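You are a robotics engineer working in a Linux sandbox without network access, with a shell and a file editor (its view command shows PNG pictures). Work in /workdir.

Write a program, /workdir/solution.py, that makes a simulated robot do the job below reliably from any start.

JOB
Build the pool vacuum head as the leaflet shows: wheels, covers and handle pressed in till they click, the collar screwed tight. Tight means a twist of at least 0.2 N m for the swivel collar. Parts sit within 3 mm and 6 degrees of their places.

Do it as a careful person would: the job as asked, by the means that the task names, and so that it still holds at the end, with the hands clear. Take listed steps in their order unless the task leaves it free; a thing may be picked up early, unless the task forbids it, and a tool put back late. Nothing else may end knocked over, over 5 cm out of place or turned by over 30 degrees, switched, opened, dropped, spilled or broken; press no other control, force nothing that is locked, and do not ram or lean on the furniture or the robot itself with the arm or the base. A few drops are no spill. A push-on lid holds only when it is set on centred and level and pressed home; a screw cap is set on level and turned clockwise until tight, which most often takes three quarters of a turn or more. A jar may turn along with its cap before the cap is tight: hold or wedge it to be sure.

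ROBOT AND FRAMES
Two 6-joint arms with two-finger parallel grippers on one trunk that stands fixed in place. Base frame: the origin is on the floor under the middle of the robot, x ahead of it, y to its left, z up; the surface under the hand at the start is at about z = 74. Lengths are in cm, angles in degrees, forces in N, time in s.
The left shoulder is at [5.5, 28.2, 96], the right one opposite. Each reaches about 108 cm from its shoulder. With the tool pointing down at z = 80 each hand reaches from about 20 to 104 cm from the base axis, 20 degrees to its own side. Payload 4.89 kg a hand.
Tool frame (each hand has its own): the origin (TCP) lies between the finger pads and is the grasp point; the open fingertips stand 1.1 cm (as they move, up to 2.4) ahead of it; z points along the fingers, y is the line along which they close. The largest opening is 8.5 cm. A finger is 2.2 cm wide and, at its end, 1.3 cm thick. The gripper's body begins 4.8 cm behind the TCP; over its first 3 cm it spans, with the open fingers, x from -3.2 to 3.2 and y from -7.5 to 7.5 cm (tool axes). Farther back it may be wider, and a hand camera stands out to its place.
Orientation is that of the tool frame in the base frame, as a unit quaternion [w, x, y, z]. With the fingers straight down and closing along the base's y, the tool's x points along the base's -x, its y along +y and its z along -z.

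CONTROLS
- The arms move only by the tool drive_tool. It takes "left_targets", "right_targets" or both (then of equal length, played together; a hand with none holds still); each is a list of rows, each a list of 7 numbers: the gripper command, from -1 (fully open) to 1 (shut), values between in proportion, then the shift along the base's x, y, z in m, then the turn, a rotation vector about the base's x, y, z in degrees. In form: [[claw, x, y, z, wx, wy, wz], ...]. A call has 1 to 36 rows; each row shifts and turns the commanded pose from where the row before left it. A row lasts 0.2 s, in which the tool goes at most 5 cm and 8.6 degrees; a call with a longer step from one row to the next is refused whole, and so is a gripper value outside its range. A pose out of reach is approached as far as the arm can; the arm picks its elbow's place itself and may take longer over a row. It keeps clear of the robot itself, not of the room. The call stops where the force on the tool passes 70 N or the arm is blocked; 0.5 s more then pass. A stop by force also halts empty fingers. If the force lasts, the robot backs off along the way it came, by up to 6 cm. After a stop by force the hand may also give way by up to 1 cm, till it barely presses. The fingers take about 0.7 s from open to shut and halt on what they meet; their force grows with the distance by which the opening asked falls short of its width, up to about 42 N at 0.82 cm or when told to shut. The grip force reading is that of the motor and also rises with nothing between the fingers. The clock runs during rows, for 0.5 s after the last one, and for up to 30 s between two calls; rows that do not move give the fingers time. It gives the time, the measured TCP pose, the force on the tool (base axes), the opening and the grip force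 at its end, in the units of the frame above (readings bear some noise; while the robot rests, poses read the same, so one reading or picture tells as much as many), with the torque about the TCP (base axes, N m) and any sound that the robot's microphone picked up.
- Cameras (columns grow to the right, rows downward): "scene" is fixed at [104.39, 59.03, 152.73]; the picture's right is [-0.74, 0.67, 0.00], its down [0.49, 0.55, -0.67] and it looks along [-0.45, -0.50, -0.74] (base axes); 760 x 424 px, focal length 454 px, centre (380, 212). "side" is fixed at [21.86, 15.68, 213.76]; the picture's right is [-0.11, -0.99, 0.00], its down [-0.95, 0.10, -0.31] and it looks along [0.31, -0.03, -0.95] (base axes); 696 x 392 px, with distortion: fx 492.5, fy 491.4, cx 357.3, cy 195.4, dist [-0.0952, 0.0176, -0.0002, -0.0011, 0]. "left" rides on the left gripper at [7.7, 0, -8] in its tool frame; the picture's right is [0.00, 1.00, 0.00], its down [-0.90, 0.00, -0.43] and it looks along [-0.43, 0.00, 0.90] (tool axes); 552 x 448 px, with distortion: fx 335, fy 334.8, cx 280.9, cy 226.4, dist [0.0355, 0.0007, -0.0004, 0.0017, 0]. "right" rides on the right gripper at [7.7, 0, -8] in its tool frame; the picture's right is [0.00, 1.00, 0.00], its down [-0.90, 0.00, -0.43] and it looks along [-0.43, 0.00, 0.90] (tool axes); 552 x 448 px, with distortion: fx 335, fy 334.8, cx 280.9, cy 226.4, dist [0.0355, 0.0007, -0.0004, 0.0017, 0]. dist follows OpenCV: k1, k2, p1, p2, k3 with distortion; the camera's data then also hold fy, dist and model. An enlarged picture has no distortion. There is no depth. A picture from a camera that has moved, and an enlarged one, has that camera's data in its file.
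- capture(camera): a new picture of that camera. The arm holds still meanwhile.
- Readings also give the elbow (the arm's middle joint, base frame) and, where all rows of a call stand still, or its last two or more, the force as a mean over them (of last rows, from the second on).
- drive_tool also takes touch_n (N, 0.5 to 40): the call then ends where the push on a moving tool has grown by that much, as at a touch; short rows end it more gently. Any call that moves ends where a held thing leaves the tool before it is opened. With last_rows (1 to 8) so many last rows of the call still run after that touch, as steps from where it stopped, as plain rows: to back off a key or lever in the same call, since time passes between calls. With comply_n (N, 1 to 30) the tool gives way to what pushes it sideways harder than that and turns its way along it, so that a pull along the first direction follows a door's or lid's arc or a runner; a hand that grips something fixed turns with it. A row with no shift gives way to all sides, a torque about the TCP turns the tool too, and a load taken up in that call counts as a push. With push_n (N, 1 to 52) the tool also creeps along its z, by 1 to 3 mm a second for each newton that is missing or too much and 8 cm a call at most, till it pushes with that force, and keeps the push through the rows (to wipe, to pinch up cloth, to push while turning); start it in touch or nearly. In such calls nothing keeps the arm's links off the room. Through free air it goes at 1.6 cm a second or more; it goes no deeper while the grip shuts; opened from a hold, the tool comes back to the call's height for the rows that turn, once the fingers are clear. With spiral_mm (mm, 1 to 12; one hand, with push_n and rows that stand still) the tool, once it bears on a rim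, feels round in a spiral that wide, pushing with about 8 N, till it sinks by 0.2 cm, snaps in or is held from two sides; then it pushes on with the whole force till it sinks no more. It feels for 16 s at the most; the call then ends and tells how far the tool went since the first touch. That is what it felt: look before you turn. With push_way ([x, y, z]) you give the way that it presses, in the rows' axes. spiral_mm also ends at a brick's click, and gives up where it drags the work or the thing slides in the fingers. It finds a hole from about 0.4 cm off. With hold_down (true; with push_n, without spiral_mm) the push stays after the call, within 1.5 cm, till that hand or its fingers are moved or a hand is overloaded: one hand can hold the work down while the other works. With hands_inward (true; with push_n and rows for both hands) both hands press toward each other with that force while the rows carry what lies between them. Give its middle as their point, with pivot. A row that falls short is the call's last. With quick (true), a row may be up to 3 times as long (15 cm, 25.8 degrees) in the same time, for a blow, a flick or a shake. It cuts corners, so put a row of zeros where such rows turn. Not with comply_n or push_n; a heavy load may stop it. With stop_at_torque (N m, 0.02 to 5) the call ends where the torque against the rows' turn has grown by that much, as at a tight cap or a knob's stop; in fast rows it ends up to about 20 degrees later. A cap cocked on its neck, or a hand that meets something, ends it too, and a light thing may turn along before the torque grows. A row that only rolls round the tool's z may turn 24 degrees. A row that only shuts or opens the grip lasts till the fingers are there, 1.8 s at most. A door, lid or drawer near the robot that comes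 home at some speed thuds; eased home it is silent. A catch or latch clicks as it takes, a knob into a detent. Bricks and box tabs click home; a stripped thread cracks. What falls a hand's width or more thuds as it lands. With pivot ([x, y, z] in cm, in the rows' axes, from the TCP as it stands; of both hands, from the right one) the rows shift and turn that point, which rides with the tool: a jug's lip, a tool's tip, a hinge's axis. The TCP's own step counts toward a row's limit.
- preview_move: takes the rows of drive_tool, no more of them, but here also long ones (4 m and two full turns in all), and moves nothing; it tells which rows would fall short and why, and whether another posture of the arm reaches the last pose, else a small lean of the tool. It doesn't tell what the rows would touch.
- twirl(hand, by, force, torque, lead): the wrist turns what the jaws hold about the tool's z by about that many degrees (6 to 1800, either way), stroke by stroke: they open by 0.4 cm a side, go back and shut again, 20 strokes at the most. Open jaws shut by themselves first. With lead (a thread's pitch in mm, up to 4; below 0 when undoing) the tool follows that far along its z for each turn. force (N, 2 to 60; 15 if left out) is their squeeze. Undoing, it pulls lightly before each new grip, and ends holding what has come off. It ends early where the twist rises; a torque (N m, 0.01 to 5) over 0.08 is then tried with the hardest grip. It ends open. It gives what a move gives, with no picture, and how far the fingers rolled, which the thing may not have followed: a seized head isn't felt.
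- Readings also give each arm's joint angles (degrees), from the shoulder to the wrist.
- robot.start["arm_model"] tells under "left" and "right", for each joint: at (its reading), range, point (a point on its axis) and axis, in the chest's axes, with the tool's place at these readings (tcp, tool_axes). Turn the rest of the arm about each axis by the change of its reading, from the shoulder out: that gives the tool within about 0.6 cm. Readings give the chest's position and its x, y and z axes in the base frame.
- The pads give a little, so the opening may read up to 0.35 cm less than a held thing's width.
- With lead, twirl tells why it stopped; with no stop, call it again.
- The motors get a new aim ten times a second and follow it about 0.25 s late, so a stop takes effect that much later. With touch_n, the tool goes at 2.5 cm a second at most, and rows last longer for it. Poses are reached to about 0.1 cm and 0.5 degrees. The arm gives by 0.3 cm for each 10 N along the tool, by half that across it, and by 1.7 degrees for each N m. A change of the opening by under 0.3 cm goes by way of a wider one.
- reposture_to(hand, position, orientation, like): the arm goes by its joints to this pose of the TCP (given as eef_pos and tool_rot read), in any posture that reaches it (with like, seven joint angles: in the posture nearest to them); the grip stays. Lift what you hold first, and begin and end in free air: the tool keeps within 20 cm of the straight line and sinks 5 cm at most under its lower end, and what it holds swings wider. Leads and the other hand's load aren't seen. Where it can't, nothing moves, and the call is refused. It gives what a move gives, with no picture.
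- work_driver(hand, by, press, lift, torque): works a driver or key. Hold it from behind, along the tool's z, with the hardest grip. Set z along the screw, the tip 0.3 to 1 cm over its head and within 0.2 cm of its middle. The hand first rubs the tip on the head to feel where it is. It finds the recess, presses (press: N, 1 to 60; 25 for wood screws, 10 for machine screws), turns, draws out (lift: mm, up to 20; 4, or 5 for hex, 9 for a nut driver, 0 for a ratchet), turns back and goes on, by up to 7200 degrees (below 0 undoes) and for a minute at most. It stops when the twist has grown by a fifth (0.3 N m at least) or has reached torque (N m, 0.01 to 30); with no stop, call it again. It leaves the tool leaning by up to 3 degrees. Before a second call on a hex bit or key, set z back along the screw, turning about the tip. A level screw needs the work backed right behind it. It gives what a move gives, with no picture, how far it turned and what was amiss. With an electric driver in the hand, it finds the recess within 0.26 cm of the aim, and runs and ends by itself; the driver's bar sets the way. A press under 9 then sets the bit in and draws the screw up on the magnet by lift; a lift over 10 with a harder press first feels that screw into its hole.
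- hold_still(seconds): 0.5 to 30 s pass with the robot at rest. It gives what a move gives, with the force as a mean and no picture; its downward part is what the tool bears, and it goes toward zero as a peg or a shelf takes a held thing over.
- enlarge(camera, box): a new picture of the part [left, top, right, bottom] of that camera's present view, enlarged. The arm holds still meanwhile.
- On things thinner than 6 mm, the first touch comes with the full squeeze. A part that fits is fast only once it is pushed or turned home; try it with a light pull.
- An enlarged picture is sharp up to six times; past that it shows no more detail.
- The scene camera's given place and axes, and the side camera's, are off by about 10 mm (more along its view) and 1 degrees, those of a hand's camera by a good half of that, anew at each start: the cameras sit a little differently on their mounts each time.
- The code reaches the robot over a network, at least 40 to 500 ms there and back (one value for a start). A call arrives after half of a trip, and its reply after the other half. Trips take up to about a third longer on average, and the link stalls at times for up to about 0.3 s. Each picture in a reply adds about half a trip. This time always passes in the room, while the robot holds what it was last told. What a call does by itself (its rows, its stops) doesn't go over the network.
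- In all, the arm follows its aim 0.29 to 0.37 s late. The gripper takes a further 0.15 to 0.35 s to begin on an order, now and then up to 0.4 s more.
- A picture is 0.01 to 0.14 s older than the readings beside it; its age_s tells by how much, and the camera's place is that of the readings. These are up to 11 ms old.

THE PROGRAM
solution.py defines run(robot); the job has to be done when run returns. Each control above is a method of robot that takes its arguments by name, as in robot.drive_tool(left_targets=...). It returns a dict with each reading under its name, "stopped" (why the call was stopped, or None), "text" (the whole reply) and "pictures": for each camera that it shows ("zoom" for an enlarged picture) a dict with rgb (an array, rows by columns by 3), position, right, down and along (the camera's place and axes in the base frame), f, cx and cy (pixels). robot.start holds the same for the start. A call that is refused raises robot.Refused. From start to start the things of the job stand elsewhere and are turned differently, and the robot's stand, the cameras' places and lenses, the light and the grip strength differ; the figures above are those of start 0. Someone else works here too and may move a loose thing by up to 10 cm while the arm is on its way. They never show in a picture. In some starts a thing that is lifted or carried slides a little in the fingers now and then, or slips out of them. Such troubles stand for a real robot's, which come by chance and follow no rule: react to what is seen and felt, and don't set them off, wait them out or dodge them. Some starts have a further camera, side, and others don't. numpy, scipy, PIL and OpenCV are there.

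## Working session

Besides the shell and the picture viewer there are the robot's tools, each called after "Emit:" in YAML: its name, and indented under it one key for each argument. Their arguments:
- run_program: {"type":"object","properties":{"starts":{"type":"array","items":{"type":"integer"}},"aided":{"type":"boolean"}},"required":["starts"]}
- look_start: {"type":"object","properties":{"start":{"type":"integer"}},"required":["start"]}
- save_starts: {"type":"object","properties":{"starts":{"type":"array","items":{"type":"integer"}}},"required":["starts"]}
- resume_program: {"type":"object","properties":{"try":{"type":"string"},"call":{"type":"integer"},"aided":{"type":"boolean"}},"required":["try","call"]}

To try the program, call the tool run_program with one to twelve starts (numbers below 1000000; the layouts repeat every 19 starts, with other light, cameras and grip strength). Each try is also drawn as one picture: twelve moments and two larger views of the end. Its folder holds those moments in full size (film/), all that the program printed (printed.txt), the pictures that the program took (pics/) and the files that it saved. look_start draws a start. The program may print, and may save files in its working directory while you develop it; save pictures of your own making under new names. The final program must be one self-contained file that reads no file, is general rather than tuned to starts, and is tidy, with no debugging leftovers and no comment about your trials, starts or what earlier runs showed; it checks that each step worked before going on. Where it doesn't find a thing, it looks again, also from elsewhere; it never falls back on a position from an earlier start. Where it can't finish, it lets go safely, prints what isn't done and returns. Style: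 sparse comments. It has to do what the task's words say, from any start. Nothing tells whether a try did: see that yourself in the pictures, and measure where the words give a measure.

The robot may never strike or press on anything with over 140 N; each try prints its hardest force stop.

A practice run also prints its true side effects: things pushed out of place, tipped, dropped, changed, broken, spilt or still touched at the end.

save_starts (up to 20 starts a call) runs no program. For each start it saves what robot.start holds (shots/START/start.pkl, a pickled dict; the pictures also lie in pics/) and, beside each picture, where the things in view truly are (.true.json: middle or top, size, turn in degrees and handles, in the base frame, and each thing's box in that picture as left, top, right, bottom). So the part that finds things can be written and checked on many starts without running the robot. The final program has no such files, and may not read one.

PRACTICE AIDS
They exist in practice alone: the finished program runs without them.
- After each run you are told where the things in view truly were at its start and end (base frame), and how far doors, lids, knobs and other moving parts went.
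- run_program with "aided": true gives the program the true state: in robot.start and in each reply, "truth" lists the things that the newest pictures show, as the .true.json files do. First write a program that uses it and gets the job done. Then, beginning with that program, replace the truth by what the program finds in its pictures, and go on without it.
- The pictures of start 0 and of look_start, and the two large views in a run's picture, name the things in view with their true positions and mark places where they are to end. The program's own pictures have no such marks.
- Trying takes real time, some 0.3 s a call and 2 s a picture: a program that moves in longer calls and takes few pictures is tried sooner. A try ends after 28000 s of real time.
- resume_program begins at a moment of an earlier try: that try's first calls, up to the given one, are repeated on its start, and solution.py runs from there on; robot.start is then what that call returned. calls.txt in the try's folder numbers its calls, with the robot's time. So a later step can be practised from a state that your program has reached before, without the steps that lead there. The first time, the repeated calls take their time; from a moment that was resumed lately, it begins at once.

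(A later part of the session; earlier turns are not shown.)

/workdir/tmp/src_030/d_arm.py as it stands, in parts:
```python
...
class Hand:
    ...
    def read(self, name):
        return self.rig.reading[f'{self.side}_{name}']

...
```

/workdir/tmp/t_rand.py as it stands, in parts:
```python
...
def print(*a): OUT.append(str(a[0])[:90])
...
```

```bash
cd /workdir && cat src/c_vision.py
```

```text
# ---------------------------------------------------------------- vision

class View:
    """A picture without distortion; mount is the camera's offset from its stated place, blockers are in the way."""

    def __init__(self, picture, mount, blockers=()):
        rgb = picture['rgb']
        self.f, self.centre = picture['f'], np.array([picture['cx'], picture['cy']])
        if picture.get('dist') is not None:
            lens = np.array([[self.f, 0, picture['cx']], [0, picture.get('fy', self.f), picture['cy']], [0, 0, 1]])
            plain = lens.copy()
            plain[1, 1] = self.f
            maps = cv2.initUndistortRectifyMap(lens, np.array(picture['dist'], float), None, plain,
                                               rgb.shape[1::-1], cv2.CV_32FC1)
            rgb = cv2.remap(rgb, *maps, cv2.INTER_LINEAR, borderMode=cv2.BORDER_REPLICATE)
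        self.smooth = cv2.GaussianBlur(rgb.astype(np.float32), (0, 0), 0.8)
        self.size = np.array(rgb.shape[1::-1])
        u, _, vt = np.linalg.svd(np.stack([picture[k] for k in ('right', 'down', 'along')], 1))
        self.stated = pose(picture['position'], u @ vt)
        self.mount = mount
        self.blockers = blockers
        self.update()

    def update(self):
        self.T = self.stated @ self.mount
        self.back, self.eye = inverse(self.T), self.T[:3, 3]
        self.blocked = self.silhouette(self.blockers)
        self.blocked[:6], self.blocked[-6:], self.blocked[:, :6], self.blocked[:, -6:] = 1, 1, 1, 1

    def silhouette(self, bodies):
        """A mask of the convex bodies, each given by points."""
        mask = np.zeros(self.size[::-1], np.uint8)
        for points in bodies:
            pixels, depth = self.project(points)
            if (depth > 2).any():
                cv2.fillConvexPoly(mask, cv2.convexHull(pixels[depth > 2].round().astype(np.int32)), 1)
        return mask

    def colours(self):
        """Masks of the colours, judged against the green of the table."""
        light = np.log(self.smooth + 8)
        green = light[..., 1] - (light[..., 0] + light[..., 2]) / 2
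        sample = self.smooth[(green > 0.08) & (np.abs(light[..., 2] - light[..., 0]) < 0.3)][::7]
        table = np.median(sample, 0) + 8 if len(sample) else np.array([130.0, 150, 130])
        cool = (self.smooth[..., 2] + 8) * table[0] / table[2] - (self.smooth[..., 0] + 8)
        blue, wood = cool > 30, (cool < -20) & (cool < -0.25 * self.smooth[..., 0])
        grey = (green < 0.55 * np.log(table[1] / np.sqrt(table[0] * table[2]))) & ~blue & ~wood
        return {'blue': blue, 'wood': wood, 'grey': grey, 'table': ~(grey | blue | wood),
                'white': grey & (self.smooth[..., 1] > table[1])}

    def edge_distances(self):
        """For each of eight directions of the normal, each pixel's distance to such an edge."""
        dx, dy = (cv2.Sobel(self.smooth, cv2.CV_32F, k, 1 - k) for k in (1, 0))
        edges = cv2.Canny(dx.astype(np.int16), dy.astype(np.int16), 20, 36, L2gradient=True) > 0
        twice = np.arctan2(2 * (dx * dy).sum(2), (dx * dx - dy * dy).sum(2))
        chosen = [edges & (np.cos(twice - k * np.pi / 4) > 0.75) for k in range(8)]
        distances = [cv2.distanceTransform(np.uint8(~mask), cv2.DIST_L2, 3) for mask in chosen]
        return np.uint8(np.minimum(distances, 255).round())

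    def project(self, points):
        q = apply(self.back, points)
        depth = np.maximum(q[..., 2], 1e-3)
        return self.f * q[..., :2] / depth[..., None] + self.centre, depth

    def rays(self, pixels):
        flat = (pixels - self.centre) / self.f
        return np.concatenate([flat, np.ones_like(flat[..., :1])], -1) @ self.T[:3, :3].T

    def cells(self, points):
        """Row and column of each point; those outside the picture fall on its blocked border."""
        pixels = np.clip(self.project(points)[0] + 0.5, 0, self.size - 1).astype(int)
        return pixels[..., 1], pixels[..., 0]

    def sees(self, points, others=()):
        return (self.blocked[self.cells(points)] == 0) & ~hidden(points, self.eye, others)

    def outline(self, shape, T, others=()):
        """Visible edge points of a shape: own coordinates, pixels, normals in the picture, cm per pixel."""
        edges = shape.outline(apply(inverse(T), self.eye))
        edges = edges[self.sees(apply(T, edges[:, :3]), others)]
        pixels, depth = self.project(apply(T, edges[:, :3]))
        ahead, _ = self.project(apply(T, edges[:, :3] + 0.01 * edges[:, 3:]))
        return edges[:, :3], pixels, unit(ahead - pixels)[:, ::-1] * [1, -1], depth / self.f

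    def sample(self, image, pixels):
        pixels = pixels.astype(np.float32)
        return cv2.remap(image, pixels[..., 0], pixels[..., 1], cv2.INTER_LINEAR, borderMode=cv2.BORDER_REPLICATE)

    def nearest_edges(self, pixels, normals, reach):
        """For each pixel, the offset along its normal to the likeliest edge, and that edge's clearness."""
        count = int(min(np.ceil(reach.max()), 60)) + 2
        steps = np.arange(-count, count + 1.0)
        across = pixels[:, None] + steps[:, None] * normals[:, None]
        along = 1.5 * normals[:, None, ::-1] * [1, -1]
        lanes = [self.sample(self.smooth, across + k * along) for k in (-1, 0, 1)]
        slope = np.linalg.norm(np.gradient(sum(lanes) / 3, axis=1), axis=2)
        askew = np.linalg.norm(lanes[2] - lanes[0], axis=2) / 3
        peak = (slope[:, 1:-1] >= slope[:, :-2]) & (slope[:, 1:-1] > slope[:, 2:])
        clear = np.clip(slope - 1.5 * askew - 1.0, 0, None)[:, 1:-1]
        clear = peak * clear / (clear + 4)
        best = np.argmax(clear * np.exp(-(steps[1:-1] / reach[:, None]) ** 2), 1)
        rows = np.arange(len(pixels))
        a, b, c = (slope[rows, best + k] for k in range(3))
        offset = steps[best + 1] + np.clip(0.5 * (a - c) / np.minimum(a - 2 * b + c, -1e-6), -0.5, 0.5)
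        return offset, clear[rows, best] * (np.abs(offset) < 1.5 * reach)

    def match(self, shape, T, reach, others=()):
        """Edge points of the shape, each with the normal of the sight plane through its edge in the picture."""
        points, pixels, normals, scale = self.outline(shape, T, others)
        if not len(points):
            return points, points, scale, scale
        offset, clear = self.nearest_edges(pixels, normals, np.maximum(reach / scale, 1.5))
        found = pixels + offset[:, None] * normals
        planes = unit(np.cross(self.rays(found), self.rays(found + normals[:, ::-1] * [1, -1])))
        return points, planes, clear, scale


def edge_weights(miss, clear, scale, reach):
    spread = np.maximum(0.35 * reach, 0.7 * scale)
    return clear / (1 + (miss / spread) ** 2) ** 2 / (0.08 ** 2 + scale ** 2)


def stiffness(shift, tilt, R=np.eye(3)):
    """Weights that hold a pose within the given spreads along and about the axes R."""
    weights = np.zeros((6, 6))
    weights[:3, :3] = R @ np.diag(np.ones(3) / np.square(shift)) @ R.T
    weights[3:, 3:] = R @ np.diag(np.ones(3) / np.radians(tilt) ** 2) @ R.T
    return weights


FREE = stiffness(2, 30)
LEVEL = stiffness((5, 5, 0.005), (0.02, 0.02, 60))
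SETTLED = stiffness((1, 1, 0.08), 30)


def fit(shape, T, views, reaches, held=LEVEL, others=()):
    """Moves the pose till the shape's edges lie on the edges in the views."""
    start, spin = T, np.r_[0, 0, 0, T[:3, :3] @ shape.axis]
    held = held + 1e8 * np.outer(spin, spin)
    for reach in reaches:
        matches = [(view.eye, *view.match(shape, T, reach, others)) for view in views]
        for _ in range(4):
            drift = np.r_[T[:3, 3] - start[:3, 3], cv2.Rodrigues(T[:3, :3] @ start[:3, :3].T)[0].ravel()]
            H, g = held.copy(), held @ drift
            for eye, points, planes, clear, scale in matches:
                arms = points @ T[:3, :3].T
                miss = ((arms + T[:3, 3] - eye) * planes).sum(1)
                J = np.hstack([planes, np.cross(arms, planes)])
                JW = J.T * edge_weights(miss, clear, scale, reach)
                H, g = H + JW @ J, g + JW @ miss
            T = twisted(T, -np.linalg.solve(H, g))
    return T


def search(shape, poses, shifts, views, others=(), slack=0.4):
    """Tries each pose at each shift against the edges in the views; the best first, as (score, pose)."""
    found = []
    for T in poses:
        total, count = np.zeros(len(shifts)), 10
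        for view in views:
            outline = view.outline(shape, T, others)
            points, _, normals, scale = (rows[::len(rows) // int(15 * shape.radius + 20) + 1] for rows in outline)
            way = np.rint(np.arctan2(normals[:, 1], normals[:, 0]) * 8 / np.pi).astype(int) % 8
            rows, columns = view.cells(apply(T, points) + shifts[:, None])
            miss = view.edge_distances[way, rows, columns] * scale
            total += np.maximum(1 - (miss / np.hypot(slack, 1.5 * scale)) ** 2, 0).sum(1)
            count += len(points)
        found.append((total.max() / count, shifted(T, shifts[total.argmax()])))
    return sorted(found, key=lambda item: -item[0])


def agreement(shape, T, views, others=()):
    """How well the shape's visible edges show in the views, from 0 to 1."""
    total, count = 0.0, 20
    for view in views:
        points, planes, clear, scale = view.match(shape, T, 0.08, others)
        miss = ((apply(T, points) - view.eye) * planes).sum(1)
        total += (np.minimum(1.5 * clear, 1) * np.exp(-0.5 * (miss / np.maximum(0.06, scale)) ** 2)).sum()
        count += len(points)
    return total / count


def calibrate(shape, poses, views):
    """From a level shape's pose as each view shows it: its true pose, and the camera's mount."""
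    mount, T = views[0].mount, pose(poses[0][:3, 3], turn(EZ, yaw_of(poses[0])))
    prior = np.zeros((12, 12))
    prior[:6, :6], prior[6:, 6:] = stiffness(5, (0.02, 0.02, 60)), stiffness(1, 1)
    for reach in (None, 0.2, 0.12, 0.08):
        matches = []
        for view, seen_at in zip(views, poses):
            points, planes, clear, scale = view.match(shape, T if reach else seen_at, reach or 0.1)
            matches.append((view, points, planes @ view.T[:3, :3], clear, scale))
        for _ in range(4):
            drift = np.r_[np.zeros(6), mount[:3, 3], cv2.Rodrigues(mount[:3, :3])[0].ravel()]
            H, g = prior.copy(), prior @ drift
            for view, points, planes, clear, scale in matches:
                camera, R = view.stated @ mount, view.stated[:3, :3]
                planes = planes @ camera[:3, :3].T
                arms = points @ T[:3, :3].T
                sights = arms + T[:3, 3] - camera[:3, 3]
                miss = (sights * planes).sum(1)
                J = np.hstack([planes, np.cross(arms, planes), -planes @ R, -np.cross(sights, planes) @ R])
                JW = J.T * edge_weights(miss, clear, scale, reach or 10)
                H, g = H + JW @ J, g + JW @ miss
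            step = -np.linalg.solve(H, g)
            T = twisted(T, step[:6])
            mount[:] = twisted(mount, step[6:])
        for view in views:
            view.update()
    return T


def ground_plan(views, colour, grid, masks=None):
    """For each point of the grid, the share of the views seeing it that show the colour there."""
    shown, seen = np.zeros((2, *grid.shape[:2]), np.float32)
    for view, mask in zip(views, masks or [view.blocked for view in views]):
        cells = view.cells(grid)
        visible = mask[cells] == 0
        seen += visible
        shown += visible & view.colours[colour][cells]
    return shown / (seen + 0.3)


def level_grid(centre, span, step):
    points = centre + lattice((span, span, 0), step)
    return points.reshape(int(np.sqrt(len(points))), -1, 3)


def sweep(views, marks, centre, span, yaws, step=1.0):
    """The level pose near centre whose marks (colour, weight, points) best show their colours, with its score."""
    reach = int(span / step)
    rim = int(max(np.linalg.norm(points[:, :2], axis=1).max() for _, _, points in marks) / step) + 1
    scores = np.zeros((len(yaws), 2 * reach + 1, 2 * reach + 1), np.float32)
    for colour, weight, points in marks:
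        for z in np.unique(points[:, 2]):
            grid = level_grid(centre + z * EZ, (reach + rim) * step, step)
            plan = weight / len(points) * ground_plan(views, colour, grid)
            for score, yaw in zip(scores, yaws):
                for i, j, _ in np.rint(points[points[:, 2] == z] @ turn(EZ, yaw).T / step).astype(int) + rim:
                    score += plan[i:i + 2 * reach + 1, j:j + 2 * reach + 1]
    k, i, j = np.unravel_index(scores.argmax(), scores.shape)
    return pose(centre + step * np.array([i - reach, j - reach, 0]), turn(EZ, yaws[k])), scores.max()
```

```bash
cd /workdir && cp solution.py tmp/final_v3.py && md5sum solution.py
```

```text
6aea19f0b88e08435c4f703031978d83  solution.py
```

Emit:
run_program:
  starts: [2070,2071,2072,2073,2074,2075,2076,2077,2078,2079,2080,2081]

```text
start 2070: the program ran to its end; ended at 667 s after 263 calls; force stops 0; side effects: none; picture: runs/034_start2070/film.png
truly, at the start (base frame, cm): vacuum plate middle [76.3, -4.3, 75.8], turned 93.0 degrees; steel weight middle [70.4, -27.6, 74.9], turned 14.0 degrees; steel weight middle [84.4, -26.2, 74.9], turned 38.0 degrees; steel weight middle [76.9, -30.0, 74.9], turned 160.0 degrees; steel weight middle [72.8, -37.1, 74.9], turned 87.0 degrees; hose swivel middle [98.9, 14.9, 76.0], turned 45.0 degrees; vacuum wheel middle [72.9, 14.3, 76.0], turned 168.0 degrees; vacuum wheel middle [106.7, 28.3, 76.0], turned -177.0 degrees; vacuum wheel middle [85.9, 40.6, 76.0], turned -23.0 degrees; vacuum wheel middle [75.5, 34.8, 76.0], turned 109.0 degrees; weight cover middle [91.5, -9.9, 75.1], turned -116.0 degrees; weight cover middle [92.8, -26.3, 75.1], turned 131.0 degrees; swivel collar middle [95.3, -0.4, 74.9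], turned -3.0 degrees; pole handle middle [90.3, 16.5, 79.9], turned -18.0 degrees; parts holder middle [83.8, 26.0, 74.6], turned -90.0 degrees
truly, at the end (base frame, cm): vacuum plate middle [76.2, -4.2, 75.8], turned 92.0 degrees; steel weight middle [77.6, -12.5, 76.3], turned 92.0 degrees; steel weight middle [74.7, 4.0, 76.3], turned 93.0 degrees; steel weight middle [75.4, -12.6, 76.3], turned 93.0 degrees; steel weight middle [76.9, 4.1, 76.3], turned 93.0 degrees; hose swivel middle [73.6, -4.4, 78.5], turned 48.0 degrees; vacuum wheel middle [80.7, -18.0, 76.1], turned 92.0 degrees; vacuum wheel middle [79.6, 9.9, 76.1], turned 92.0 degrees; vacuum wheel middle [72.7, -18.4, 76.1], turned 93.0 degrees; vacuum wheel middle [71.6, 9.6, 76.1], turned 92.0 degrees; weight cover middle [76.5, -12.5, 76.6], turned -87.0 degrees; weight cover middle [75.8, 4.1, 76.6], turned 93.0 degrees; swivel collar middle [73.6, -4.3, 76.7], turned -179.0 degrees; pole handle middle [81.4, -4.0, 81.3], turned -89.0 degrees
The vacuum head is built.

start 2071: the program ran to its end; ended at 577 s after 215 calls; force stops 0; side effects: none; picture: runs/034_start2071/film.png
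truly, at the start (base frame, cm): vacuum plate middle [55.0, 7.2, 75.8], turned -91.0 degrees; steel weight middle [79.5, -6.1, 74.9], turned 128.0 degrees; steel weight middle [71.0, -17.8, 74.9], turned -96.0 degrees; steel weight middle [81.4, -18.5, 74.9], turned 179.0 degrees; steel weight middle [65.9, -15.1, 74.9], turned 20.0 degrees; hose swivel middle [69.8, 22.4, 76.0], turned -139.0 degrees; vacuum wheel middle [77.8, 17.6, 76.0], turned 165.0 degrees; vacuum wheel middle [49.7, 45.7, 76.0], turned 126.0 degrees; vacuum wheel middle [73.0, 2.4, 76.0], turned -178.0 degrees; vacuum wheel middle [86.5, 15.1, 76.0], turned -36.0 degrees; weight cover middle [61.3, -25.3, 75.1], turned 172.0 degrees; weight cover middle [69.5, -38.5, 75.1], turned -24.0 degrees; swivel collar middle [72.4, 9.7, 74.9], turned -71.0 degrees; pole handle middle [48.9, 29.2, 79.9], turned 121.0 degrees; parts holder middle [63.8, 36.0, 74.6], turned -90.0 degrees
truly, at the end (base frame, cm): vacuum plate middle [54.7, 7.3, 75.8], turned -91.0 degrees; steel weight middle [53.7, 15.6, 76.3], turned 89.0 degrees; steel weight middle [56.0, 15.5, 76.3], turned -91.0 degrees; steel weight middle [55.5, -1.1, 76.3], turned 89.0 degrees; steel weight middle [53.4, -1.0, 76.3], turned 89.0 degrees; hose swivel middle [57.2, 7.2, 78.5], turned -140.0 degrees; vacuum wheel middle [50.3, -6.6, 76.1], turned 89.0 degrees; vacuum wheel middle [51.0, 21.4, 76.1], turned -91.0 degrees; vacuum wheel middle [59.0, 21.2, 76.1], turned -92.0 degrees; vacuum wheel middle [58.3, -6.8, 76.1], turned -91.0 degrees; weight cover middle [54.5, -1.0, 76.6], turned 179.0 degrees; weight cover middle [54.9, 15.6, 76.6], turned -1.0 degrees; swivel collar middle [57.3, 7.2, 76.7], turned 110.0 degrees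; pole handle middle [49.5, 7.4, 81.3], turned 88.0 degrees; parts holder middle [63.8, 36.0, 74.6], turned -90.0 degrees
The vacuum head is built.

start 2072: the program ran to its end; ended at 562 s after 227 calls; force stops 0; side effects: none; picture: runs/034_start2072/film.png
truly, at the start (base frame, cm): vacuum plate middle [59.7, 7.8, 75.8], turned -90.0 degrees; steel weight middle [76.6, 0.4, 74.9], turned -7.0 degrees; steel weight middle [77.7, -14.1, 74.9], turned -174.0 degrees; steel weight middle [53.7, -13.5, 74.9], turned 39.0 degrees; steel weight middle [70.7, -13.7, 74.9], turned -101.0 degrees; hose swivel middle [73.7, 13.1, 76.0], turned 176.0 degrees; vacuum wheel middle [81.2, 16.1, 76.0], turned 158.0 degrees; vacuum wheel middle [48.7, 39.8, 76.0], turned 53.0 degrees; vacuum wheel middle [61.9, 52.5, 76.0], turned -171.0 degrees; vacuum wheel middle [85.0, 25.1, 76.0], turned -40.0 degrees; weight cover middle [83.2, 7.4, 75.1], turned 81.0 degrees; weight cover middle [72.8, -6.3, 75.1], turned 18.0 degrees; swivel collar middle [69.5, -27.0, 74.9], turned -170.0 degrees; pole handle middle [74.4, 22.1, 79.9], turned 109.0 degrees; parts holder middle [63.8, 36.0, 74.6], turned -90.0 degrees
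truly, at the end (base frame, cm): vacuum plate middle [60.3, 8.0, 75.8], turned -91.0 degrees; steel weight middle [61.5, 16.2, 76.3], turned -90.0 degrees; steel weight middle [59.0, -0.2, 76.3], turned -90.0 degrees; steel weight middle [59.3, 16.3, 76.3], turned 89.0 degrees; steel weight middle [61.3, -0.2, 76.3], turned -91.0 degrees; hose swivel middle [62.9, 8.0, 78.5], turned 175.0 degrees; vacuum wheel middle [64.5, 22.0, 76.1], turned 89.0 degrees; vacuum wheel middle [64.1, -6.0, 76.1], turned 89.0 degrees; vacuum wheel middle [56.5, 22.1, 76.1], turned -91.0 degrees; vacuum wheel middle [56.1, -5.9, 76.1], turned -90.0 degrees; weight cover middle [60.2, -0.3, 76.6], turned 89.0 degrees; weight cover middle [60.4, 16.3, 76.6], turned -1.0 degrees; swivel collar middle [62.9, 8.0, 76.7], turned 10.0 degrees; pole handle middle [55.1, 8.1, 81.3], turned 89.0 degrees; parts holder middle [63.8, 36.0, 74.6], turned -90.0 degrees
The vacuum head is built.

start 2073: the program ran to its end; ended at 531 s after 221 calls; force stops 0; side effects: none; picture: runs/034_start2073/film.png
truly, at the start (base frame, cm): vacuum plate middle [73.9, -3.1, 75.8], turned -92.0 degrees; steel weight middle [70.7, -42.5, 74.9], turned 121.0 degrees; steel weight middle [62.3, -25.4, 74.9], turned 28.0 degrees; steel weight middle [87.2, -46.9, 74.9], turned -138.0 degrees; steel weight middle [70.2, -23.5, 74.9], turned -178.0 degrees; hose swivel middle [93.7, 0.4, 76.0], turned 13.0 degrees; vacuum wheel middle [79.9, 37.1, 76.0], turned -107.0 degrees; vacuum wheel middle [60.1, 21.9, 76.0], turned -51.0 degrees; vacuum wheel middle [87.3, -6.5, 76.0], turned 93.0 degrees; vacuum wheel middle [95.5, 12.5, 76.0], turned 16.0 degrees; weight cover middle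 [80.1, -31.2, 75.1], turned -139.0 degrees; weight cover middle [68.6, -34.9, 75.1], turned 4.0 degrees; swivel collar middle [90.5, -33.7, 74.9], turned 108.0 degrees; pole handle middle [72.2, 32.6, 79.9], turned -124.0 degrees; parts holder middle [78.8, 21.0, 74.6], turned -90.0 degrees
truly, at the end (base frame, cm): vacuum plate middle [73.3, -2.9, 75.8], turned -94.0 degrees; steel weight middle [71.6, -11.1, 76.3], turned 86.0 degrees; steel weight middle [74.9, 5.3, 76.3], turned -94.0 degrees; steel weight middle [72.7, 5.5, 76.3], turned -94.0 degrees; steel weight middle [73.8, -11.3, 76.3], turned -94.0 degrees; hose swivel middle [75.9, -3.1, 78.5], turned 9.0 degrees; vacuum wheel middle [68.3, -16.6, 76.1], turned -94.0 degrees; vacuum wheel middle [76.3, -17.2, 76.1], turned -94.0 degrees; vacuum wheel middle [70.2, 11.3, 76.1], turned 86.0 degrees; vacuum wheel middle [78.2, 10.8, 76.1], turned 86.0 degrees; weight cover middle [72.7, -11.2, 76.6], turned 176.0 degrees; weight cover middle [73.8, 5.4, 76.6], turned -4.0 degrees; swivel collar middle [75.9, -3.1, 76.7], turned -74.0 degrees; pole handle middle [68.1, -2.6, 81.3], turned -93.0 degrees
The vacuum head is built.

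start 2074: the program ran to its end; ended at 564 s after 227 calls; force stops 0; side effects: none; picture: runs/034_start2074/film.png
truly, at the start (base frame, cm): vacuum plate middle [73.7, -2.8, 75.8], turned -88.0 degrees; steel weight middle [76.8, -29.6, 74.9], turned 0.0 degrees; steel weight middle [95.0, -39.9, 74.9], turned -144.0 degrees; steel weight middle [73.5, -22.6, 74.9], turned 166.0 degrees; steel weight middle [72.1, -34.5, 74.9], turned -121.0 degrees; hose swivel middle [98.5, 6.3, 76.0], turned -98.0 degrees; vacuum wheel middle [67.0, 18.3, 76.0], turned 128.0 degrees; vacuum wheel middle [61.6, 26.1, 76.0], turned 15.0 degrees; vacuum wheel middle [94.9, 21.1, 76.0], turned 42.0 degrees; vacuum wheel middle [93.4, 13.0, 76.0], turned -153.0 degrees; weight cover middle [93.2, -1.2, 75.1], turned 86.0 degrees; weight cover middle [89.8, -31.1, 75.1], turned -100.0 degrees; swivel collar middle [80.8, -40.3, 74.9], turned 51.0 degrees; pole handle middle [85.6, 12.4, 79.9], turned -55.0 degrees; parts holder middle [78.8, 26.0, 74.6], turned -90.0 degrees
truly, at the end (base frame, cm): vacuum plate middle [72.9, -2.9, 75.8], turned -90.0 degrees; steel weight middle [74.1, 5.4, 76.3], turned -90.0 degrees; steel weight middle [74.0, -11.2, 76.3], turned -90.0 degrees; steel weight middle [71.9, 5.5, 76.3], turned 90.0 degrees; steel weight middle [71.8, -11.1, 76.3], turned -90.0 degrees; hose swivel middle [75.5, -2.8, 78.5], turned -98.0 degrees; vacuum wheel middle [68.9, -16.8, 76.1], turned 90.0 degrees; vacuum wheel middle [76.9, -16.9, 76.1], turned 89.0 degrees; vacuum wheel middle [69.0, 11.2, 76.1], turned 90.0 degrees; vacuum wheel middle [77.0, 11.1, 76.1], turned -90.0 degrees; weight cover middle [72.9, -11.2, 76.6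], turned 90.0 degrees; weight cover middle [73.0, 5.4, 76.6], turned -90.0 degrees; swivel collar middle [75.5, -2.9, 76.7], turned -126.0 degrees; pole handle middle [67.7, -2.8, 81.3], turned -90.0 degrees
The vacuum head is built.

start 2075: the program ran to its end; ended at 608 s after 266 calls; force stops 0; side effects: none; picture: runs/034_start2075/film.png
truly, at the start (base frame, cm): vacuum plate middle [75.6, 8.1, 75.8], turned -89.0 degrees; steel weight middle [63.6, 4.5, 74.9], turned -133.0 degrees; steel weight middle [71.0, -13.4, 74.9], turned -22.0 degrees; steel weight middle [93.9, -33.7, 74.9], turned -166.0 degrees; steel weight middle [90.1, 2.0, 74.9], turned 126.0 degrees; hose swivel middle [62.4, 37.9, 76.0], turned 5.0 degrees; vacuum wheel middle [73.2, 51.0, 76.0], turned 114.0 degrees; vacuum wheel middle [94.4, 9.2, 76.0], turned -73.0 degrees; vacuum wheel middle [93.8, 33.5, 76.0], turned 133.0 degrees; vacuum wheel middle [91.6, 23.7, 76.0], turned -43.0 degrees; weight cover middle [90.4, -12.9, 75.1], turned -28.0 degrees; weight cover middle [82.3, -29.9, 75.1], turned 16.0 degrees; swivel collar middle [98.0, -23.0, 74.9], turned 55.0 degrees; pole handle middle [85.8, 44.6, 79.9], turned -105.0 degrees; parts holder middle [78.8, 36.0, 74.6], turned -90.0 degrees
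truly, at the end (base frame, cm): vacuum plate middle [75.3, 8.4, 75.8], turned -89.0 degrees; steel weight middle [74.0, 16.7, 76.3], turned -88.0 degrees; steel weight middle [76.3, 16.8, 76.3], turned -89.0 degrees; steel weight middle [74.4, 0.1, 76.3], turned -88.0 degrees; steel weight middle [76.5, 0.1, 76.3], turned 92.0 degrees; hose swivel middle [77.9, 8.4, 78.5], turned 7.0 degrees; vacuum wheel middle [79.5, -5.5, 76.1], turned 91.0 degrees; vacuum wheel middle [79.1, 22.5, 76.1], turned -88.0 degrees; vacuum wheel middle [71.5, -5.7, 76.1], turned 91.0 degrees; vacuum wheel middle [71.1, 22.3, 76.1], turned 91.0 degrees; weight cover middle [75.4, 0.1, 76.6], turned 1.0 degrees; weight cover middle [75.2, 16.7, 76.6], turned 91.0 degrees; swivel collar middle [77.9, 8.5, 76.7], turned -121.0 degrees; pole handle middle [70.1, 8.3, 81.3], turned -90.0 degrees
fitting the wheel: the fingers did not close on it
fitting the weight: the weight slipped out
fitting the cover: the right hand did not get through: stopped in row 15 (right hand): the held thing left the tool; the commanded pose is now the measured one
The vacuum head is built.

start 2076: the program ran to its end; ended at 544 s after 230 calls; force stops 0; side effects: none; picture: runs/034_start2076/film.png
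truly, at the start (base frame, cm): vacuum plate middle [66.3, -21.8, 75.8], turned -90.0 degrees; steel weight middle [60.3, -58.0, 74.9], turned 24.0 degrees; steel weight middle [85.7, -27.1, 74.9], turned -164.0 degrees; steel weight middle [55.7, -24.7, 74.9], turned -110.0 degrees; steel weight middle [61.5, -45.0, 74.9], turned 131.0 degrees; hose swivel middle [97.0, -23.6, 76.0], turned 69.0 degrees; vacuum wheel middle [74.3, 20.9, 76.0], turned 15.0 degrees; vacuum wheel middle [79.0, -3.9, 76.0], turned 12.0 degrees; vacuum wheel middle [58.9, 2.6, 76.0], turned -20.0 degrees; vacuum wheel middle [90.2, -4.6, 76.0], turned -53.0 degrees; weight cover middle [90.7, -36.2, 75.1], turned 170.0 degrees; weight cover middle [83.4, -57.9, 75.1], turned -2.0 degrees; swivel collar middle [82.2, -19.1, 74.9], turned -136.0 degrees; pole handle middle [81.3, -33.5, 79.9], turned -129.0 degrees; parts holder middle [73.8, 6.0, 74.6], turned -90.0 degrees
truly, at the end (base frame, cm): vacuum plate middle [66.3, -21.8, 75.8], turned -90.0 degrees; steel weight middle [65.1, -30.2, 76.3], turned 90.0 degrees; steel weight middle [67.3, -30.2, 76.3], turned 90.0 degrees; steel weight middle [67.4, -13.5, 76.3], turned -90.0 degrees; steel weight middle [65.2, -13.6, 76.3], turned 90.0 degrees; hose swivel middle [68.8, -21.8, 78.5], turned 68.0 degrees; vacuum wheel middle [62.3, -7.8, 76.1], turned 90.0 degrees; vacuum wheel middle [62.3, -35.8, 76.1], turned 90.0 degrees; vacuum wheel middle [70.3, -35.8, 76.1], turned -90.0 degrees; vacuum wheel middle [70.3, -7.8, 76.1], turned -90.0 degrees; weight cover middle [66.3, -30.1, 76.6], turned 180.0 degrees; weight cover middle [66.3, -13.5, 76.6], turned 0.0 degrees; swivel collar middle [68.9, -21.8, 76.7], turned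 44.0 degrees; pole handle middle [61.1, -21.8, 81.3], turned -90.0 degrees
fitting the weight: the fingers did not close on it
The vacuum head is built.

start 2077: the program ran to its end; ended at 670 s after 229 calls; force stops 0; side effects: none; picture: runs/034_start2077/film.png
truly, at the start (base frame, cm): vacuum plate middle [75.7, -6.7, 75.8], turned -91.0 degrees; steel weight middle [69.7, -34.0, 74.9], turned -50.0 degrees; steel weight middle [93.6, -23.5, 74.9], turned 11.0 degrees; steel weight middle [63.5, -41.5, 74.9], turned 41.0 degrees; steel weight middle [100.9, -35.8, 74.9], turned 134.0 degrees; hose swivel middle [91.7, 5.8, 76.0], turned 153.0 degrees; vacuum wheel middle [62.5, 10.7, 76.0], turned 0.0 degrees; vacuum wheel middle [91.5, 30.9, 75.5], turned 91.0 degrees; vacuum wheel middle [71.8, 34.5, 76.0], turned -178.0 degrees; vacuum wheel middle [75.6, 13.5, 76.0], turned -77.0 degrees; weight cover middle [81.0, -32.0, 75.1], turned 135.0 degrees; weight cover middle [90.4, -33.0, 75.1], turned -178.0 degrees; swivel collar middle [89.9, -3.0, 74.9], turned -90.0 degrees; pole handle middle [77.4, 33.7, 79.9], turned 65.0 degrees; parts holder middle [78.8, 21.0, 74.6], turned -90.0 degrees
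truly, at the end (base frame, cm): vacuum plate middle [75.4, -6.7, 75.8], turned -93.0 degrees; steel weight middle [74.7, 1.7, 76.3], turned -93.0 degrees; steel weight middle [73.9, -14.9, 76.3], turned 88.0 degrees; steel weight middle [76.9, 1.5, 76.3], turned 87.0 degrees; steel weight middle [76.1, -15.1, 76.3], turned -93.0 degrees; hose swivel middle [78.0, -6.8, 78.5], turned 150.0 degrees; vacuum wheel middle [78.8, -20.9, 76.1], turned 87.0 degrees; vacuum wheel middle [80.1, 7.1, 76.1], turned 87.0 degrees; vacuum wheel middle [72.1, 7.5, 76.1], turned -93.0 degrees; vacuum wheel middle [70.8, -20.5, 76.1], turned -93.0 degrees; weight cover middle [75.8, 1.6, 76.6], turned 177.0 degrees; weight cover middle [75.0, -15.0, 76.6], turned 177.0 degrees; swivel collar middle [78.0, -6.8, 76.7], turned 90.0 degrees; pole handle middle [70.2, -6.4, 81.3], turned 91.0 degrees
The vacuum head is built.

start 2078: the program ran to its end; ended at 668 s after 261 calls; force stops 0; side effects: none; picture: runs/034_start2078/film.png
truly, at the start (base frame, cm): vacuum plate middle [66.6, 10.8, 75.8], turned 78.0 degrees; steel weight middle [89.1, 6.9, 74.9], turned 168.0 degrees; steel weight middle [59.6, -16.9, 74.9], turned 8.0 degrees; steel weight middle [89.3, -11.5, 74.9], turned 82.0 degrees; steel weight middle [64.8, -26.8, 74.9], turned -68.0 degrees; hose swivel middle [94.0, 43.1, 76.0], turned -146.0 degrees; vacuum wheel middle [93.5, 27.7, 76.0], turned -146.0 degrees; vacuum wheel middle [92.5, 13.1, 76.0], turned 86.0 degrees; vacuum wheel middle [58.7, 40.1, 76.0], turned 180.0 degrees; vacuum wheel middle [85.2, 25.2, 76.0], turned 128.0 degrees; weight cover middle [82.9, -2.2, 75.1], turned -108.0 degrees; weight cover middle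 [71.4, -13.9, 75.1], turned -133.0 degrees; swivel collar middle [93.0, -0.9, 74.9], turned 100.0 degrees; pole handle middle [61.9, 47.2, 79.9], turned -66.0 degrees; parts holder middle [73.8, 36.0, 74.6], turned -90.0 degrees
truly, at the end (base frame, cm): vacuum plate middle [66.9, 10.6, 75.8], turned 75.0 degrees; steel weight middle [65.9, 2.3, 76.3], turned 76.0 degrees; steel weight middle [68.0, 18.9, 76.3], turned -104.0 degrees; steel weight middle [70.1, 18.4, 76.3], turned 76.0 degrees; steel weight middle [63.8, 2.9, 76.3], turned -105.0 degrees; hose swivel middle [64.4, 11.3, 78.5], turned -146.0 degrees; vacuum wheel middle [74.3, 23.2, 76.1], turned 75.0 degrees; vacuum wheel middle [67.2, -3.9, 76.1], turned 75.0 degrees; vacuum wheel middle [66.6, 25.2, 76.1], turned -105.0 degrees; vacuum wheel middle [59.5, -1.9, 76.1], turned 75.0 degrees; weight cover middle [69.0, 18.7, 76.6], turned -105.0 degrees; weight cover middle [64.8, 2.6, 76.6], turned -105.0 degrees; swivel collar middle [64.4, 11.3, 76.7], turned -78.0 degrees; pole handle middle [71.9, 9.3, 81.3], turned -104.0 degrees
fitting the wheel: the fingers did not close on it
fitting the wheel: it is not where it was
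The vacuum head is built.

start 2079: the program ran to its end; ended at 547 s after 226 calls; force stops 0; side effects: none; picture: runs/034_start2079/film.png
truly, at the start (base frame, cm): vacuum plate middle [68.8, -2.8, 75.8], turned -94.0 degrees; steel weight middle [57.8, -25.5, 74.9], turned 129.0 degrees; steel weight middle [56.6, -19.6, 74.9], turned 125.0 degrees; steel weight middle [81.5, -14.8, 74.9], turned -114.0 degrees; steel weight middle [89.9, -26.1, 74.9], turned 60.0 degrees; hose swivel middle [90.5, -0.6, 76.0], turned 146.0 degrees; vacuum wheel middle [58.5, 28.8, 76.0], turned 19.0 degrees; vacuum wheel middle [67.5, 40.0, 76.0], turned -150.0 degrees; vacuum wheel middle [58.4, 18.9, 76.0], turned -120.0 degrees; vacuum wheel middle [88.4, 18.1, 76.0], turned 160.0 degrees; weight cover middle [92.9, -17.7, 75.1], turned 93.0 degrees; weight cover middle [62.8, -44.7, 75.1], turned 172.0 degrees; swivel collar middle [75.2, -28.2, 74.9], turned 129.0 degrees; pole handle middle [94.9, 8.2, 79.9], turned -106.0 degrees; parts holder middle [73.8, 26.0, 74.6], turned -90.0 degrees
truly, at the end (base frame, cm): vacuum plate middle [68.5, -2.8, 75.8], turned -94.0 degrees; steel weight middle [69.1, -11.2, 76.3], turned 86.0 degrees; steel weight middle [66.8, -11.1, 76.3], turned 87.0 degrees; steel weight middle [68.0, 5.5, 76.3], turned -94.0 degrees; steel weight middle [70.1, 5.5, 76.3], turned 87.0 degrees; hose swivel middle [71.1, -3.0, 78.5], turned 142.0 degrees; vacuum wheel middle [63.5, -16.5, 76.1], turned 86.0 degrees; vacuum wheel middle [65.4, 11.4, 76.1], turned -94.0 degrees; vacuum wheel middle [71.5, -17.0, 76.1], turned -94.0 degrees; vacuum wheel middle [73.4, 10.9, 76.1], turned 86.0 degrees; weight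 cover middle [67.9, -11.1, 76.6], turned 86.0 degrees; weight cover middle [69.0, 5.5, 76.6], turned 176.0 degrees; swivel collar middle [71.1, -3.0, 76.7], turned -54.0 degrees; pole handle middle [63.3, -2.4, 81.3], turned -94.0 degrees
fitting the weight: the fingers did not close on it
The vacuum head is built.

start 2080: the program ran to its end; ended at 600 s after 217 calls; force stops 0; side effects: none; picture: runs/034_start2080/film.png
truly, at the start (base frame, cm): vacuum plate middle [75.4, 0.9, 75.8], turned -90.0 degrees; steel weight middle [70.6, -48.3, 74.9], turned -101.0 degrees; steel weight middle [80.8, -42.7, 74.9], turned -37.0 degrees; steel weight middle [63.0, -39.8, 74.9], turned 109.0 degrees; steel weight middle [89.6, -28.6, 74.9], turned -17.0 degrees; hose swivel middle [93.9, 6.7, 76.0], turned 165.0 degrees; vacuum wheel middle [65.5, 38.5, 76.0], turned -96.0 degrees; vacuum wheel middle [89.0, 13.8, 76.0], turned 158.0 degrees; vacuum wheel middle [63.0, 16.7, 76.0], turned 126.0 degrees; vacuum wheel middle [91.8, -7.6, 76.0], turned 83.0 degrees; weight cover middle [79.6, -23.3, 75.1], turned 60.0 degrees; weight cover middle [98.2, -24.2, 75.1], turned 5.0 degrees; swivel collar middle [69.1, -24.1, 74.9], turned -99.0 degrees; pole handle middle [64.0, 24.1, 79.9], turned -113.0 degrees; parts holder middle [78.8, 26.0, 74.6], turned -90.0 degrees
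truly, at the end (base frame, cm): vacuum plate middle [75.1, 0.9, 75.8], turned -92.0 degrees; steel weight middle [76.6, 9.2, 76.3], turned -92.0 degrees; steel weight middle [75.9, -7.4, 76.3], turned -92.0 degrees; steel weight middle [73.7, -7.3, 76.3], turned 89.0 degrees; steel weight middle [74.3, 9.3, 76.3], turned -92.0 degrees; hose swivel middle [77.7, 0.9, 78.5], turned 163.0 degrees; vacuum wheel middle [79.6, 14.8, 76.1], turned -92.0 degrees; vacuum wheel middle [70.6, -12.9, 76.1], turned 88.0 degrees; vacuum wheel middle [78.6, -13.2, 76.1], turned 88.0 degrees; vacuum wheel middle [71.6, 15.1, 76.1], turned 88.0 degrees; weight cover middle [75.4, 9.2, 76.6], turned 88.0 degrees; weight cover middle [74.8, -7.4, 76.6], turned -2.0 degrees; swivel collar middle [77.7, 0.8, 76.7], turned 82.0 degrees; pole handle middle [69.9, 1.1, 81.3], turned -91.0 degrees
The vacuum head is built.

start 2081: the program ran to its end; ended at 575 s after 236 calls; force stops 0; side effects: none; picture: runs/034_start2081/film.png
truly, at the start (base frame, cm): vacuum plate middle [72.7, 5.7, 75.8], turned -89.0 degrees; steel weight middle [74.4, -37.5, 74.9], turned 152.0 degrees; steel weight middle [76.1, -21.1, 74.9], turned 132.0 degrees; steel weight middle [86.1, -20.7, 74.9], turned 115.0 degrees; steel weight middle [90.1, -26.8, 74.9], turned -47.0 degrees; hose swivel middle [85.1, 16.3, 76.0], turned 107.0 degrees; vacuum wheel middle [83.6, 48.9, 76.0], turned 85.0 degrees; vacuum wheel middle [93.7, 20.4, 76.0], turned 25.0 degrees; vacuum wheel middle [67.5, 26.6, 76.0], turned 170.0 degrees; vacuum wheel middle [75.6, 48.6, 76.0], turned -120.0 degrees; weight cover middle [91.5, -1.9, 75.1], turned 49.0 degrees; weight cover middle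 [101.1, -13.7, 75.1], turned -104.0 degrees; swivel collar middle [94.6, 7.2, 74.9], turned 86.0 degrees; pole handle middle [63.8, 36.3, 79.9], turned -92.0 degrees; parts holder middle [78.8, 36.0, 74.6], turned -90.0 degrees
truly, at the end (base frame, cm): vacuum plate middle [72.7, 5.7, 75.8], turned -90.0 degrees; steel weight middle [71.6, 14.0, 76.3], turned 90.0 degrees; steel weight middle [73.7, 14.0, 76.3], turned 90.0 degrees; steel weight middle [71.6, -2.7, 76.3], turned 91.0 degrees; steel weight middle [73.8, -2.6, 76.3], turned -89.0 degrees; hose swivel middle [75.3, 5.7, 78.5], turned 108.0 degrees; vacuum wheel middle [68.6, 19.7, 76.1], turned -90.0 degrees; vacuum wheel middle [76.6, 19.7, 76.1], turned 90.0 degrees; vacuum wheel middle [68.7, -8.3, 76.1], turned 90.0 degrees; vacuum wheel middle [76.7, -8.3, 76.1], turned -90.0 degrees; weight cover middle [72.7, 14.0, 76.6], turned 90.0 degrees; weight cover middle [72.7, -2.6, 76.6], turned -180.0 degrees; swivel collar middle [75.3, 5.7, 76.7], turned -92.0 degrees; pole handle middle [67.5, 5.7, 81.3], turned -89.0 degrees
fitting the wheel: the fingers did not close on it
The vacuum head is built.
```

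View /workdir/runs/034_start2075/film.png

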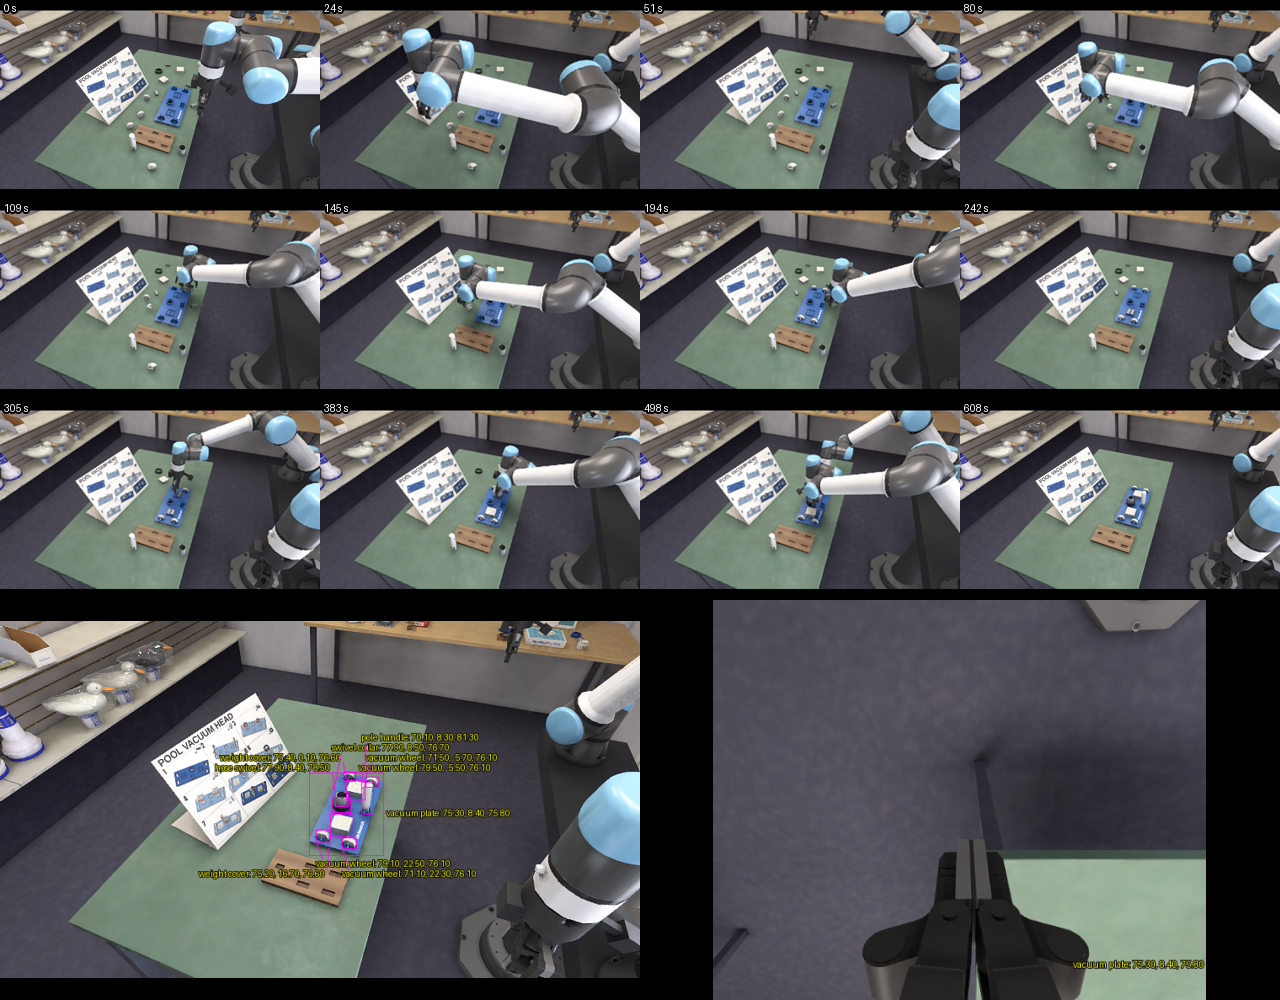

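```bash
cd /workdir && ls runs/034_start2075 runs/034_start2075/film && grep -h twirl runs/034_*/calls.txt | wc -l && grep -c twirl runs/034_*/calls.txt; ls runs/034_start2075/pics | tail -5; cat tmp/stats.py
```

```text
runs/034_start2075:
calls.txt
film
film.png
pics
printed.txt
solution.py

runs/034_start2075/film:
00_0s.png
01_24s.png
02_51s.png
03_80s.png
04_109s.png
05_145s.png
06_194s.png
07_242s.png
08_305s.png
09_383s.png
10_498s.png
11_608s.png
47
runs/034_start2070/calls.txt:4
runs/034_start2071/calls.txt:4
runs/034_start2072/calls.txt:4
runs/034_start2073/calls.txt:4
runs/034_start2074/calls.txt:4
runs/034_start2075/calls.txt:4
runs/034_start2076/calls.txt:4
runs/034_start2077/calls.txt:4
runs/034_start2078/calls.txt:4
runs/034_start2079/calls.txt:4
runs/034_start2080/calls.txt:4
runs/034_start2081/calls.txt:3
298_left.png
304_left.json
304_left.png
309_left.json
309_left.png
import sys,glob,re,numpy as np,collections
S=collections.defaultdict(list)
def nums(s): return [float(x) for x in re.findall(r'-?inf|-?\d+\.?\d*',s)]
for pat in sys.argv[1:]:
  for f in sorted(glob.glob(f'/workdir/runs/{pat}*/debug.txt')):
    run=f.split('/')[-2]; kind='-'
    for l in open(f):
        w=l.split()
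        if not w: continue
        if w[0] in('wheel','weight','cover','swivel','collar','handle','tighten','relay') and not l.startswith(' '): kind=w[0]
        if not l.startswith('  '): continue
        n=nums(l)
        if w[0]=='plate': S['plate',kind].append((n[0],run))
        if w[0]=='refine': S['refine',kind].append((max(n[:2]),run)); S['refine shift',kind].append((np.hypot(*n[2:4]),run))
        if w[0]=='held': S['held',kind].append((max(n[:4]),run))
        if w[0]=='lowered': S['lowered',kind].append((n[0],run))
        if w[0]=='press': S['press',kind].append((n[0],run))
        if w[0]=='seated': S['seated',w[1]].append((n[0],run)); S['seated gain',w[1]].append((n[1]-n[0],run)); S['seated off',w[1]].append((n[2],run))
        if w[0]=='collar': S['collar z',''].append((n[-1],run))
        if w[0]=='twirl': S['twirl',''].append((n[0],run))
        if w[0]=='early': S['early',kind].append((n[2],run))
for k in sorted(S):
    v=sorted(S[k]); a=[x for x,_ in v]
    print(*k,len(v),'min %.2f (%s) p10 %.2f med %.2f p90 %.2f max %.2f (%s)'%(a[0],v[0][1],a[len(a)//10],np.median(a),a[-1-len(a)//10],a[-1],v[-1][1]))
```

```bash
cd /workdir && grep -h twirl runs/032_start206[0-3]/debug.txt | cut -c1-260; grep twirl runs/034_start2070/calls.txt; cat runs/034_start2070/printed.txt | head; ls runs | grep -v start | head
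cat > tmp/endcheck.py <<'EOF'
import re, sys, numpy as np
txt = open(sys.argv[1]).read()
for start, line in re.findall(r'(\d+): (.*)', txt):
    items = [(n.strip(), np.array([float(v) for v in p.split(',')]), float(a)) for n, p, a in re.findall(r'([a-z ]+) middle \[([^\]]+)\], turned (-?[\d.]+)', line)]
    plate = items[0]
    pts = {'vacuum wheel': [(x, y, 0.7) for x in (-14, 14) for y in (-4, 4)], 'steel weight': [(x, y, 0.9) for x in (-8.3, 8.3) for y in (1.1, -1.1)],
           'weight cover': [(x, 0, 1.15) for x in (-8.3, 8.3)], 'hose swivel': [(0, 2.6, 3.15)], 'swivel collar': [(0, 2.6, 1.3)], 'pole handle': [(0, -5.2, 5.9)]}
    best = None
    for da in np.arange(-0.6, 0.61, 0.1):
        a = np.radians(plate[2] + da); R = np.array([[np.cos(a), -np.sin(a), 0], [np.sin(a), np.cos(a), 0], [0, 0, 1]])
        errs = [(min(np.linalg.norm(R.T @ (p - plate[1] + [0, 0, 0.4]) - q) for q in pts[n]), n) for n, p, _ in items[1:] if n in pts]
        s = sum(e * e for e, _ in errs)
        if best is None or s < best[0]: best = s, errs
    period = {'vacuum wheel': 180, 'steel weight': 180, 'weight cover': 90, 'pole handle': 180}
    turn = max(abs((a - plate[2] + period[n] / 2) % period[n] - period[n] / 2) for n, _, a in items[1:] if n in period)
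    print(start, len(best[1]), 'parts; worst %.2f cm (%s); worst turn %.0f deg' % (*max(best[1]), turn))
EOF
```

```text
  twirl None 300.0 [71.19 -3.38 78.6 ] 7.3 114.1
  twirl None 300.0 [71.22 -3.38 78.45] 7.3 54.2
  twirl None 300.0 [71.31 -3.42 78.2 ] 7.3 -6.1
  twirl the twist at the wrist rose to the torque asked for 0.0 [71.26 -3.37 78.35] 7.32 -0.4
  twirl None 300.0 [77.95  0.9  78.63] 7.3 127.0
  twirl None 300.0 [77.99  0.92 78.49] 7.3 66.6
  twirl None 300.0 [78.03  0.92 78.42] 7.3 6.6
  twirl the twist at the wrist rose to the torque asked for 0.0 [78.08  0.92 78.37] 7.31 13.3
  twirl None 300.0 [75.32  5.7  78.72] 7.31 -116.6
  twirl None 300.0 [75.28  5.8  78.6 ] 7.31 -56.6
  twirl the twist at the wrist rose to the torque asked for 271.0 [75.29  5.79 78.49] 7.31 4.7
  twirl None 300.0 [70.2  -9.06 78.66] 7.31 -118.6
  twirl None 300.0 [70.3  -9.09 78.47] 7.31 -58.1
  twirl None 300.0 [70.28 -9.05 78.36] 7.31 1.8
  twirl the twist at the wrist rose to the torque asked for 0.0 [70.19 -8.97 78.46] 7.39 -5.5
243 552.6 s twirl
244 581.4 s twirl
245 611.7 s twirl
246 625.1 s twirl
The vacuum head is built.
```

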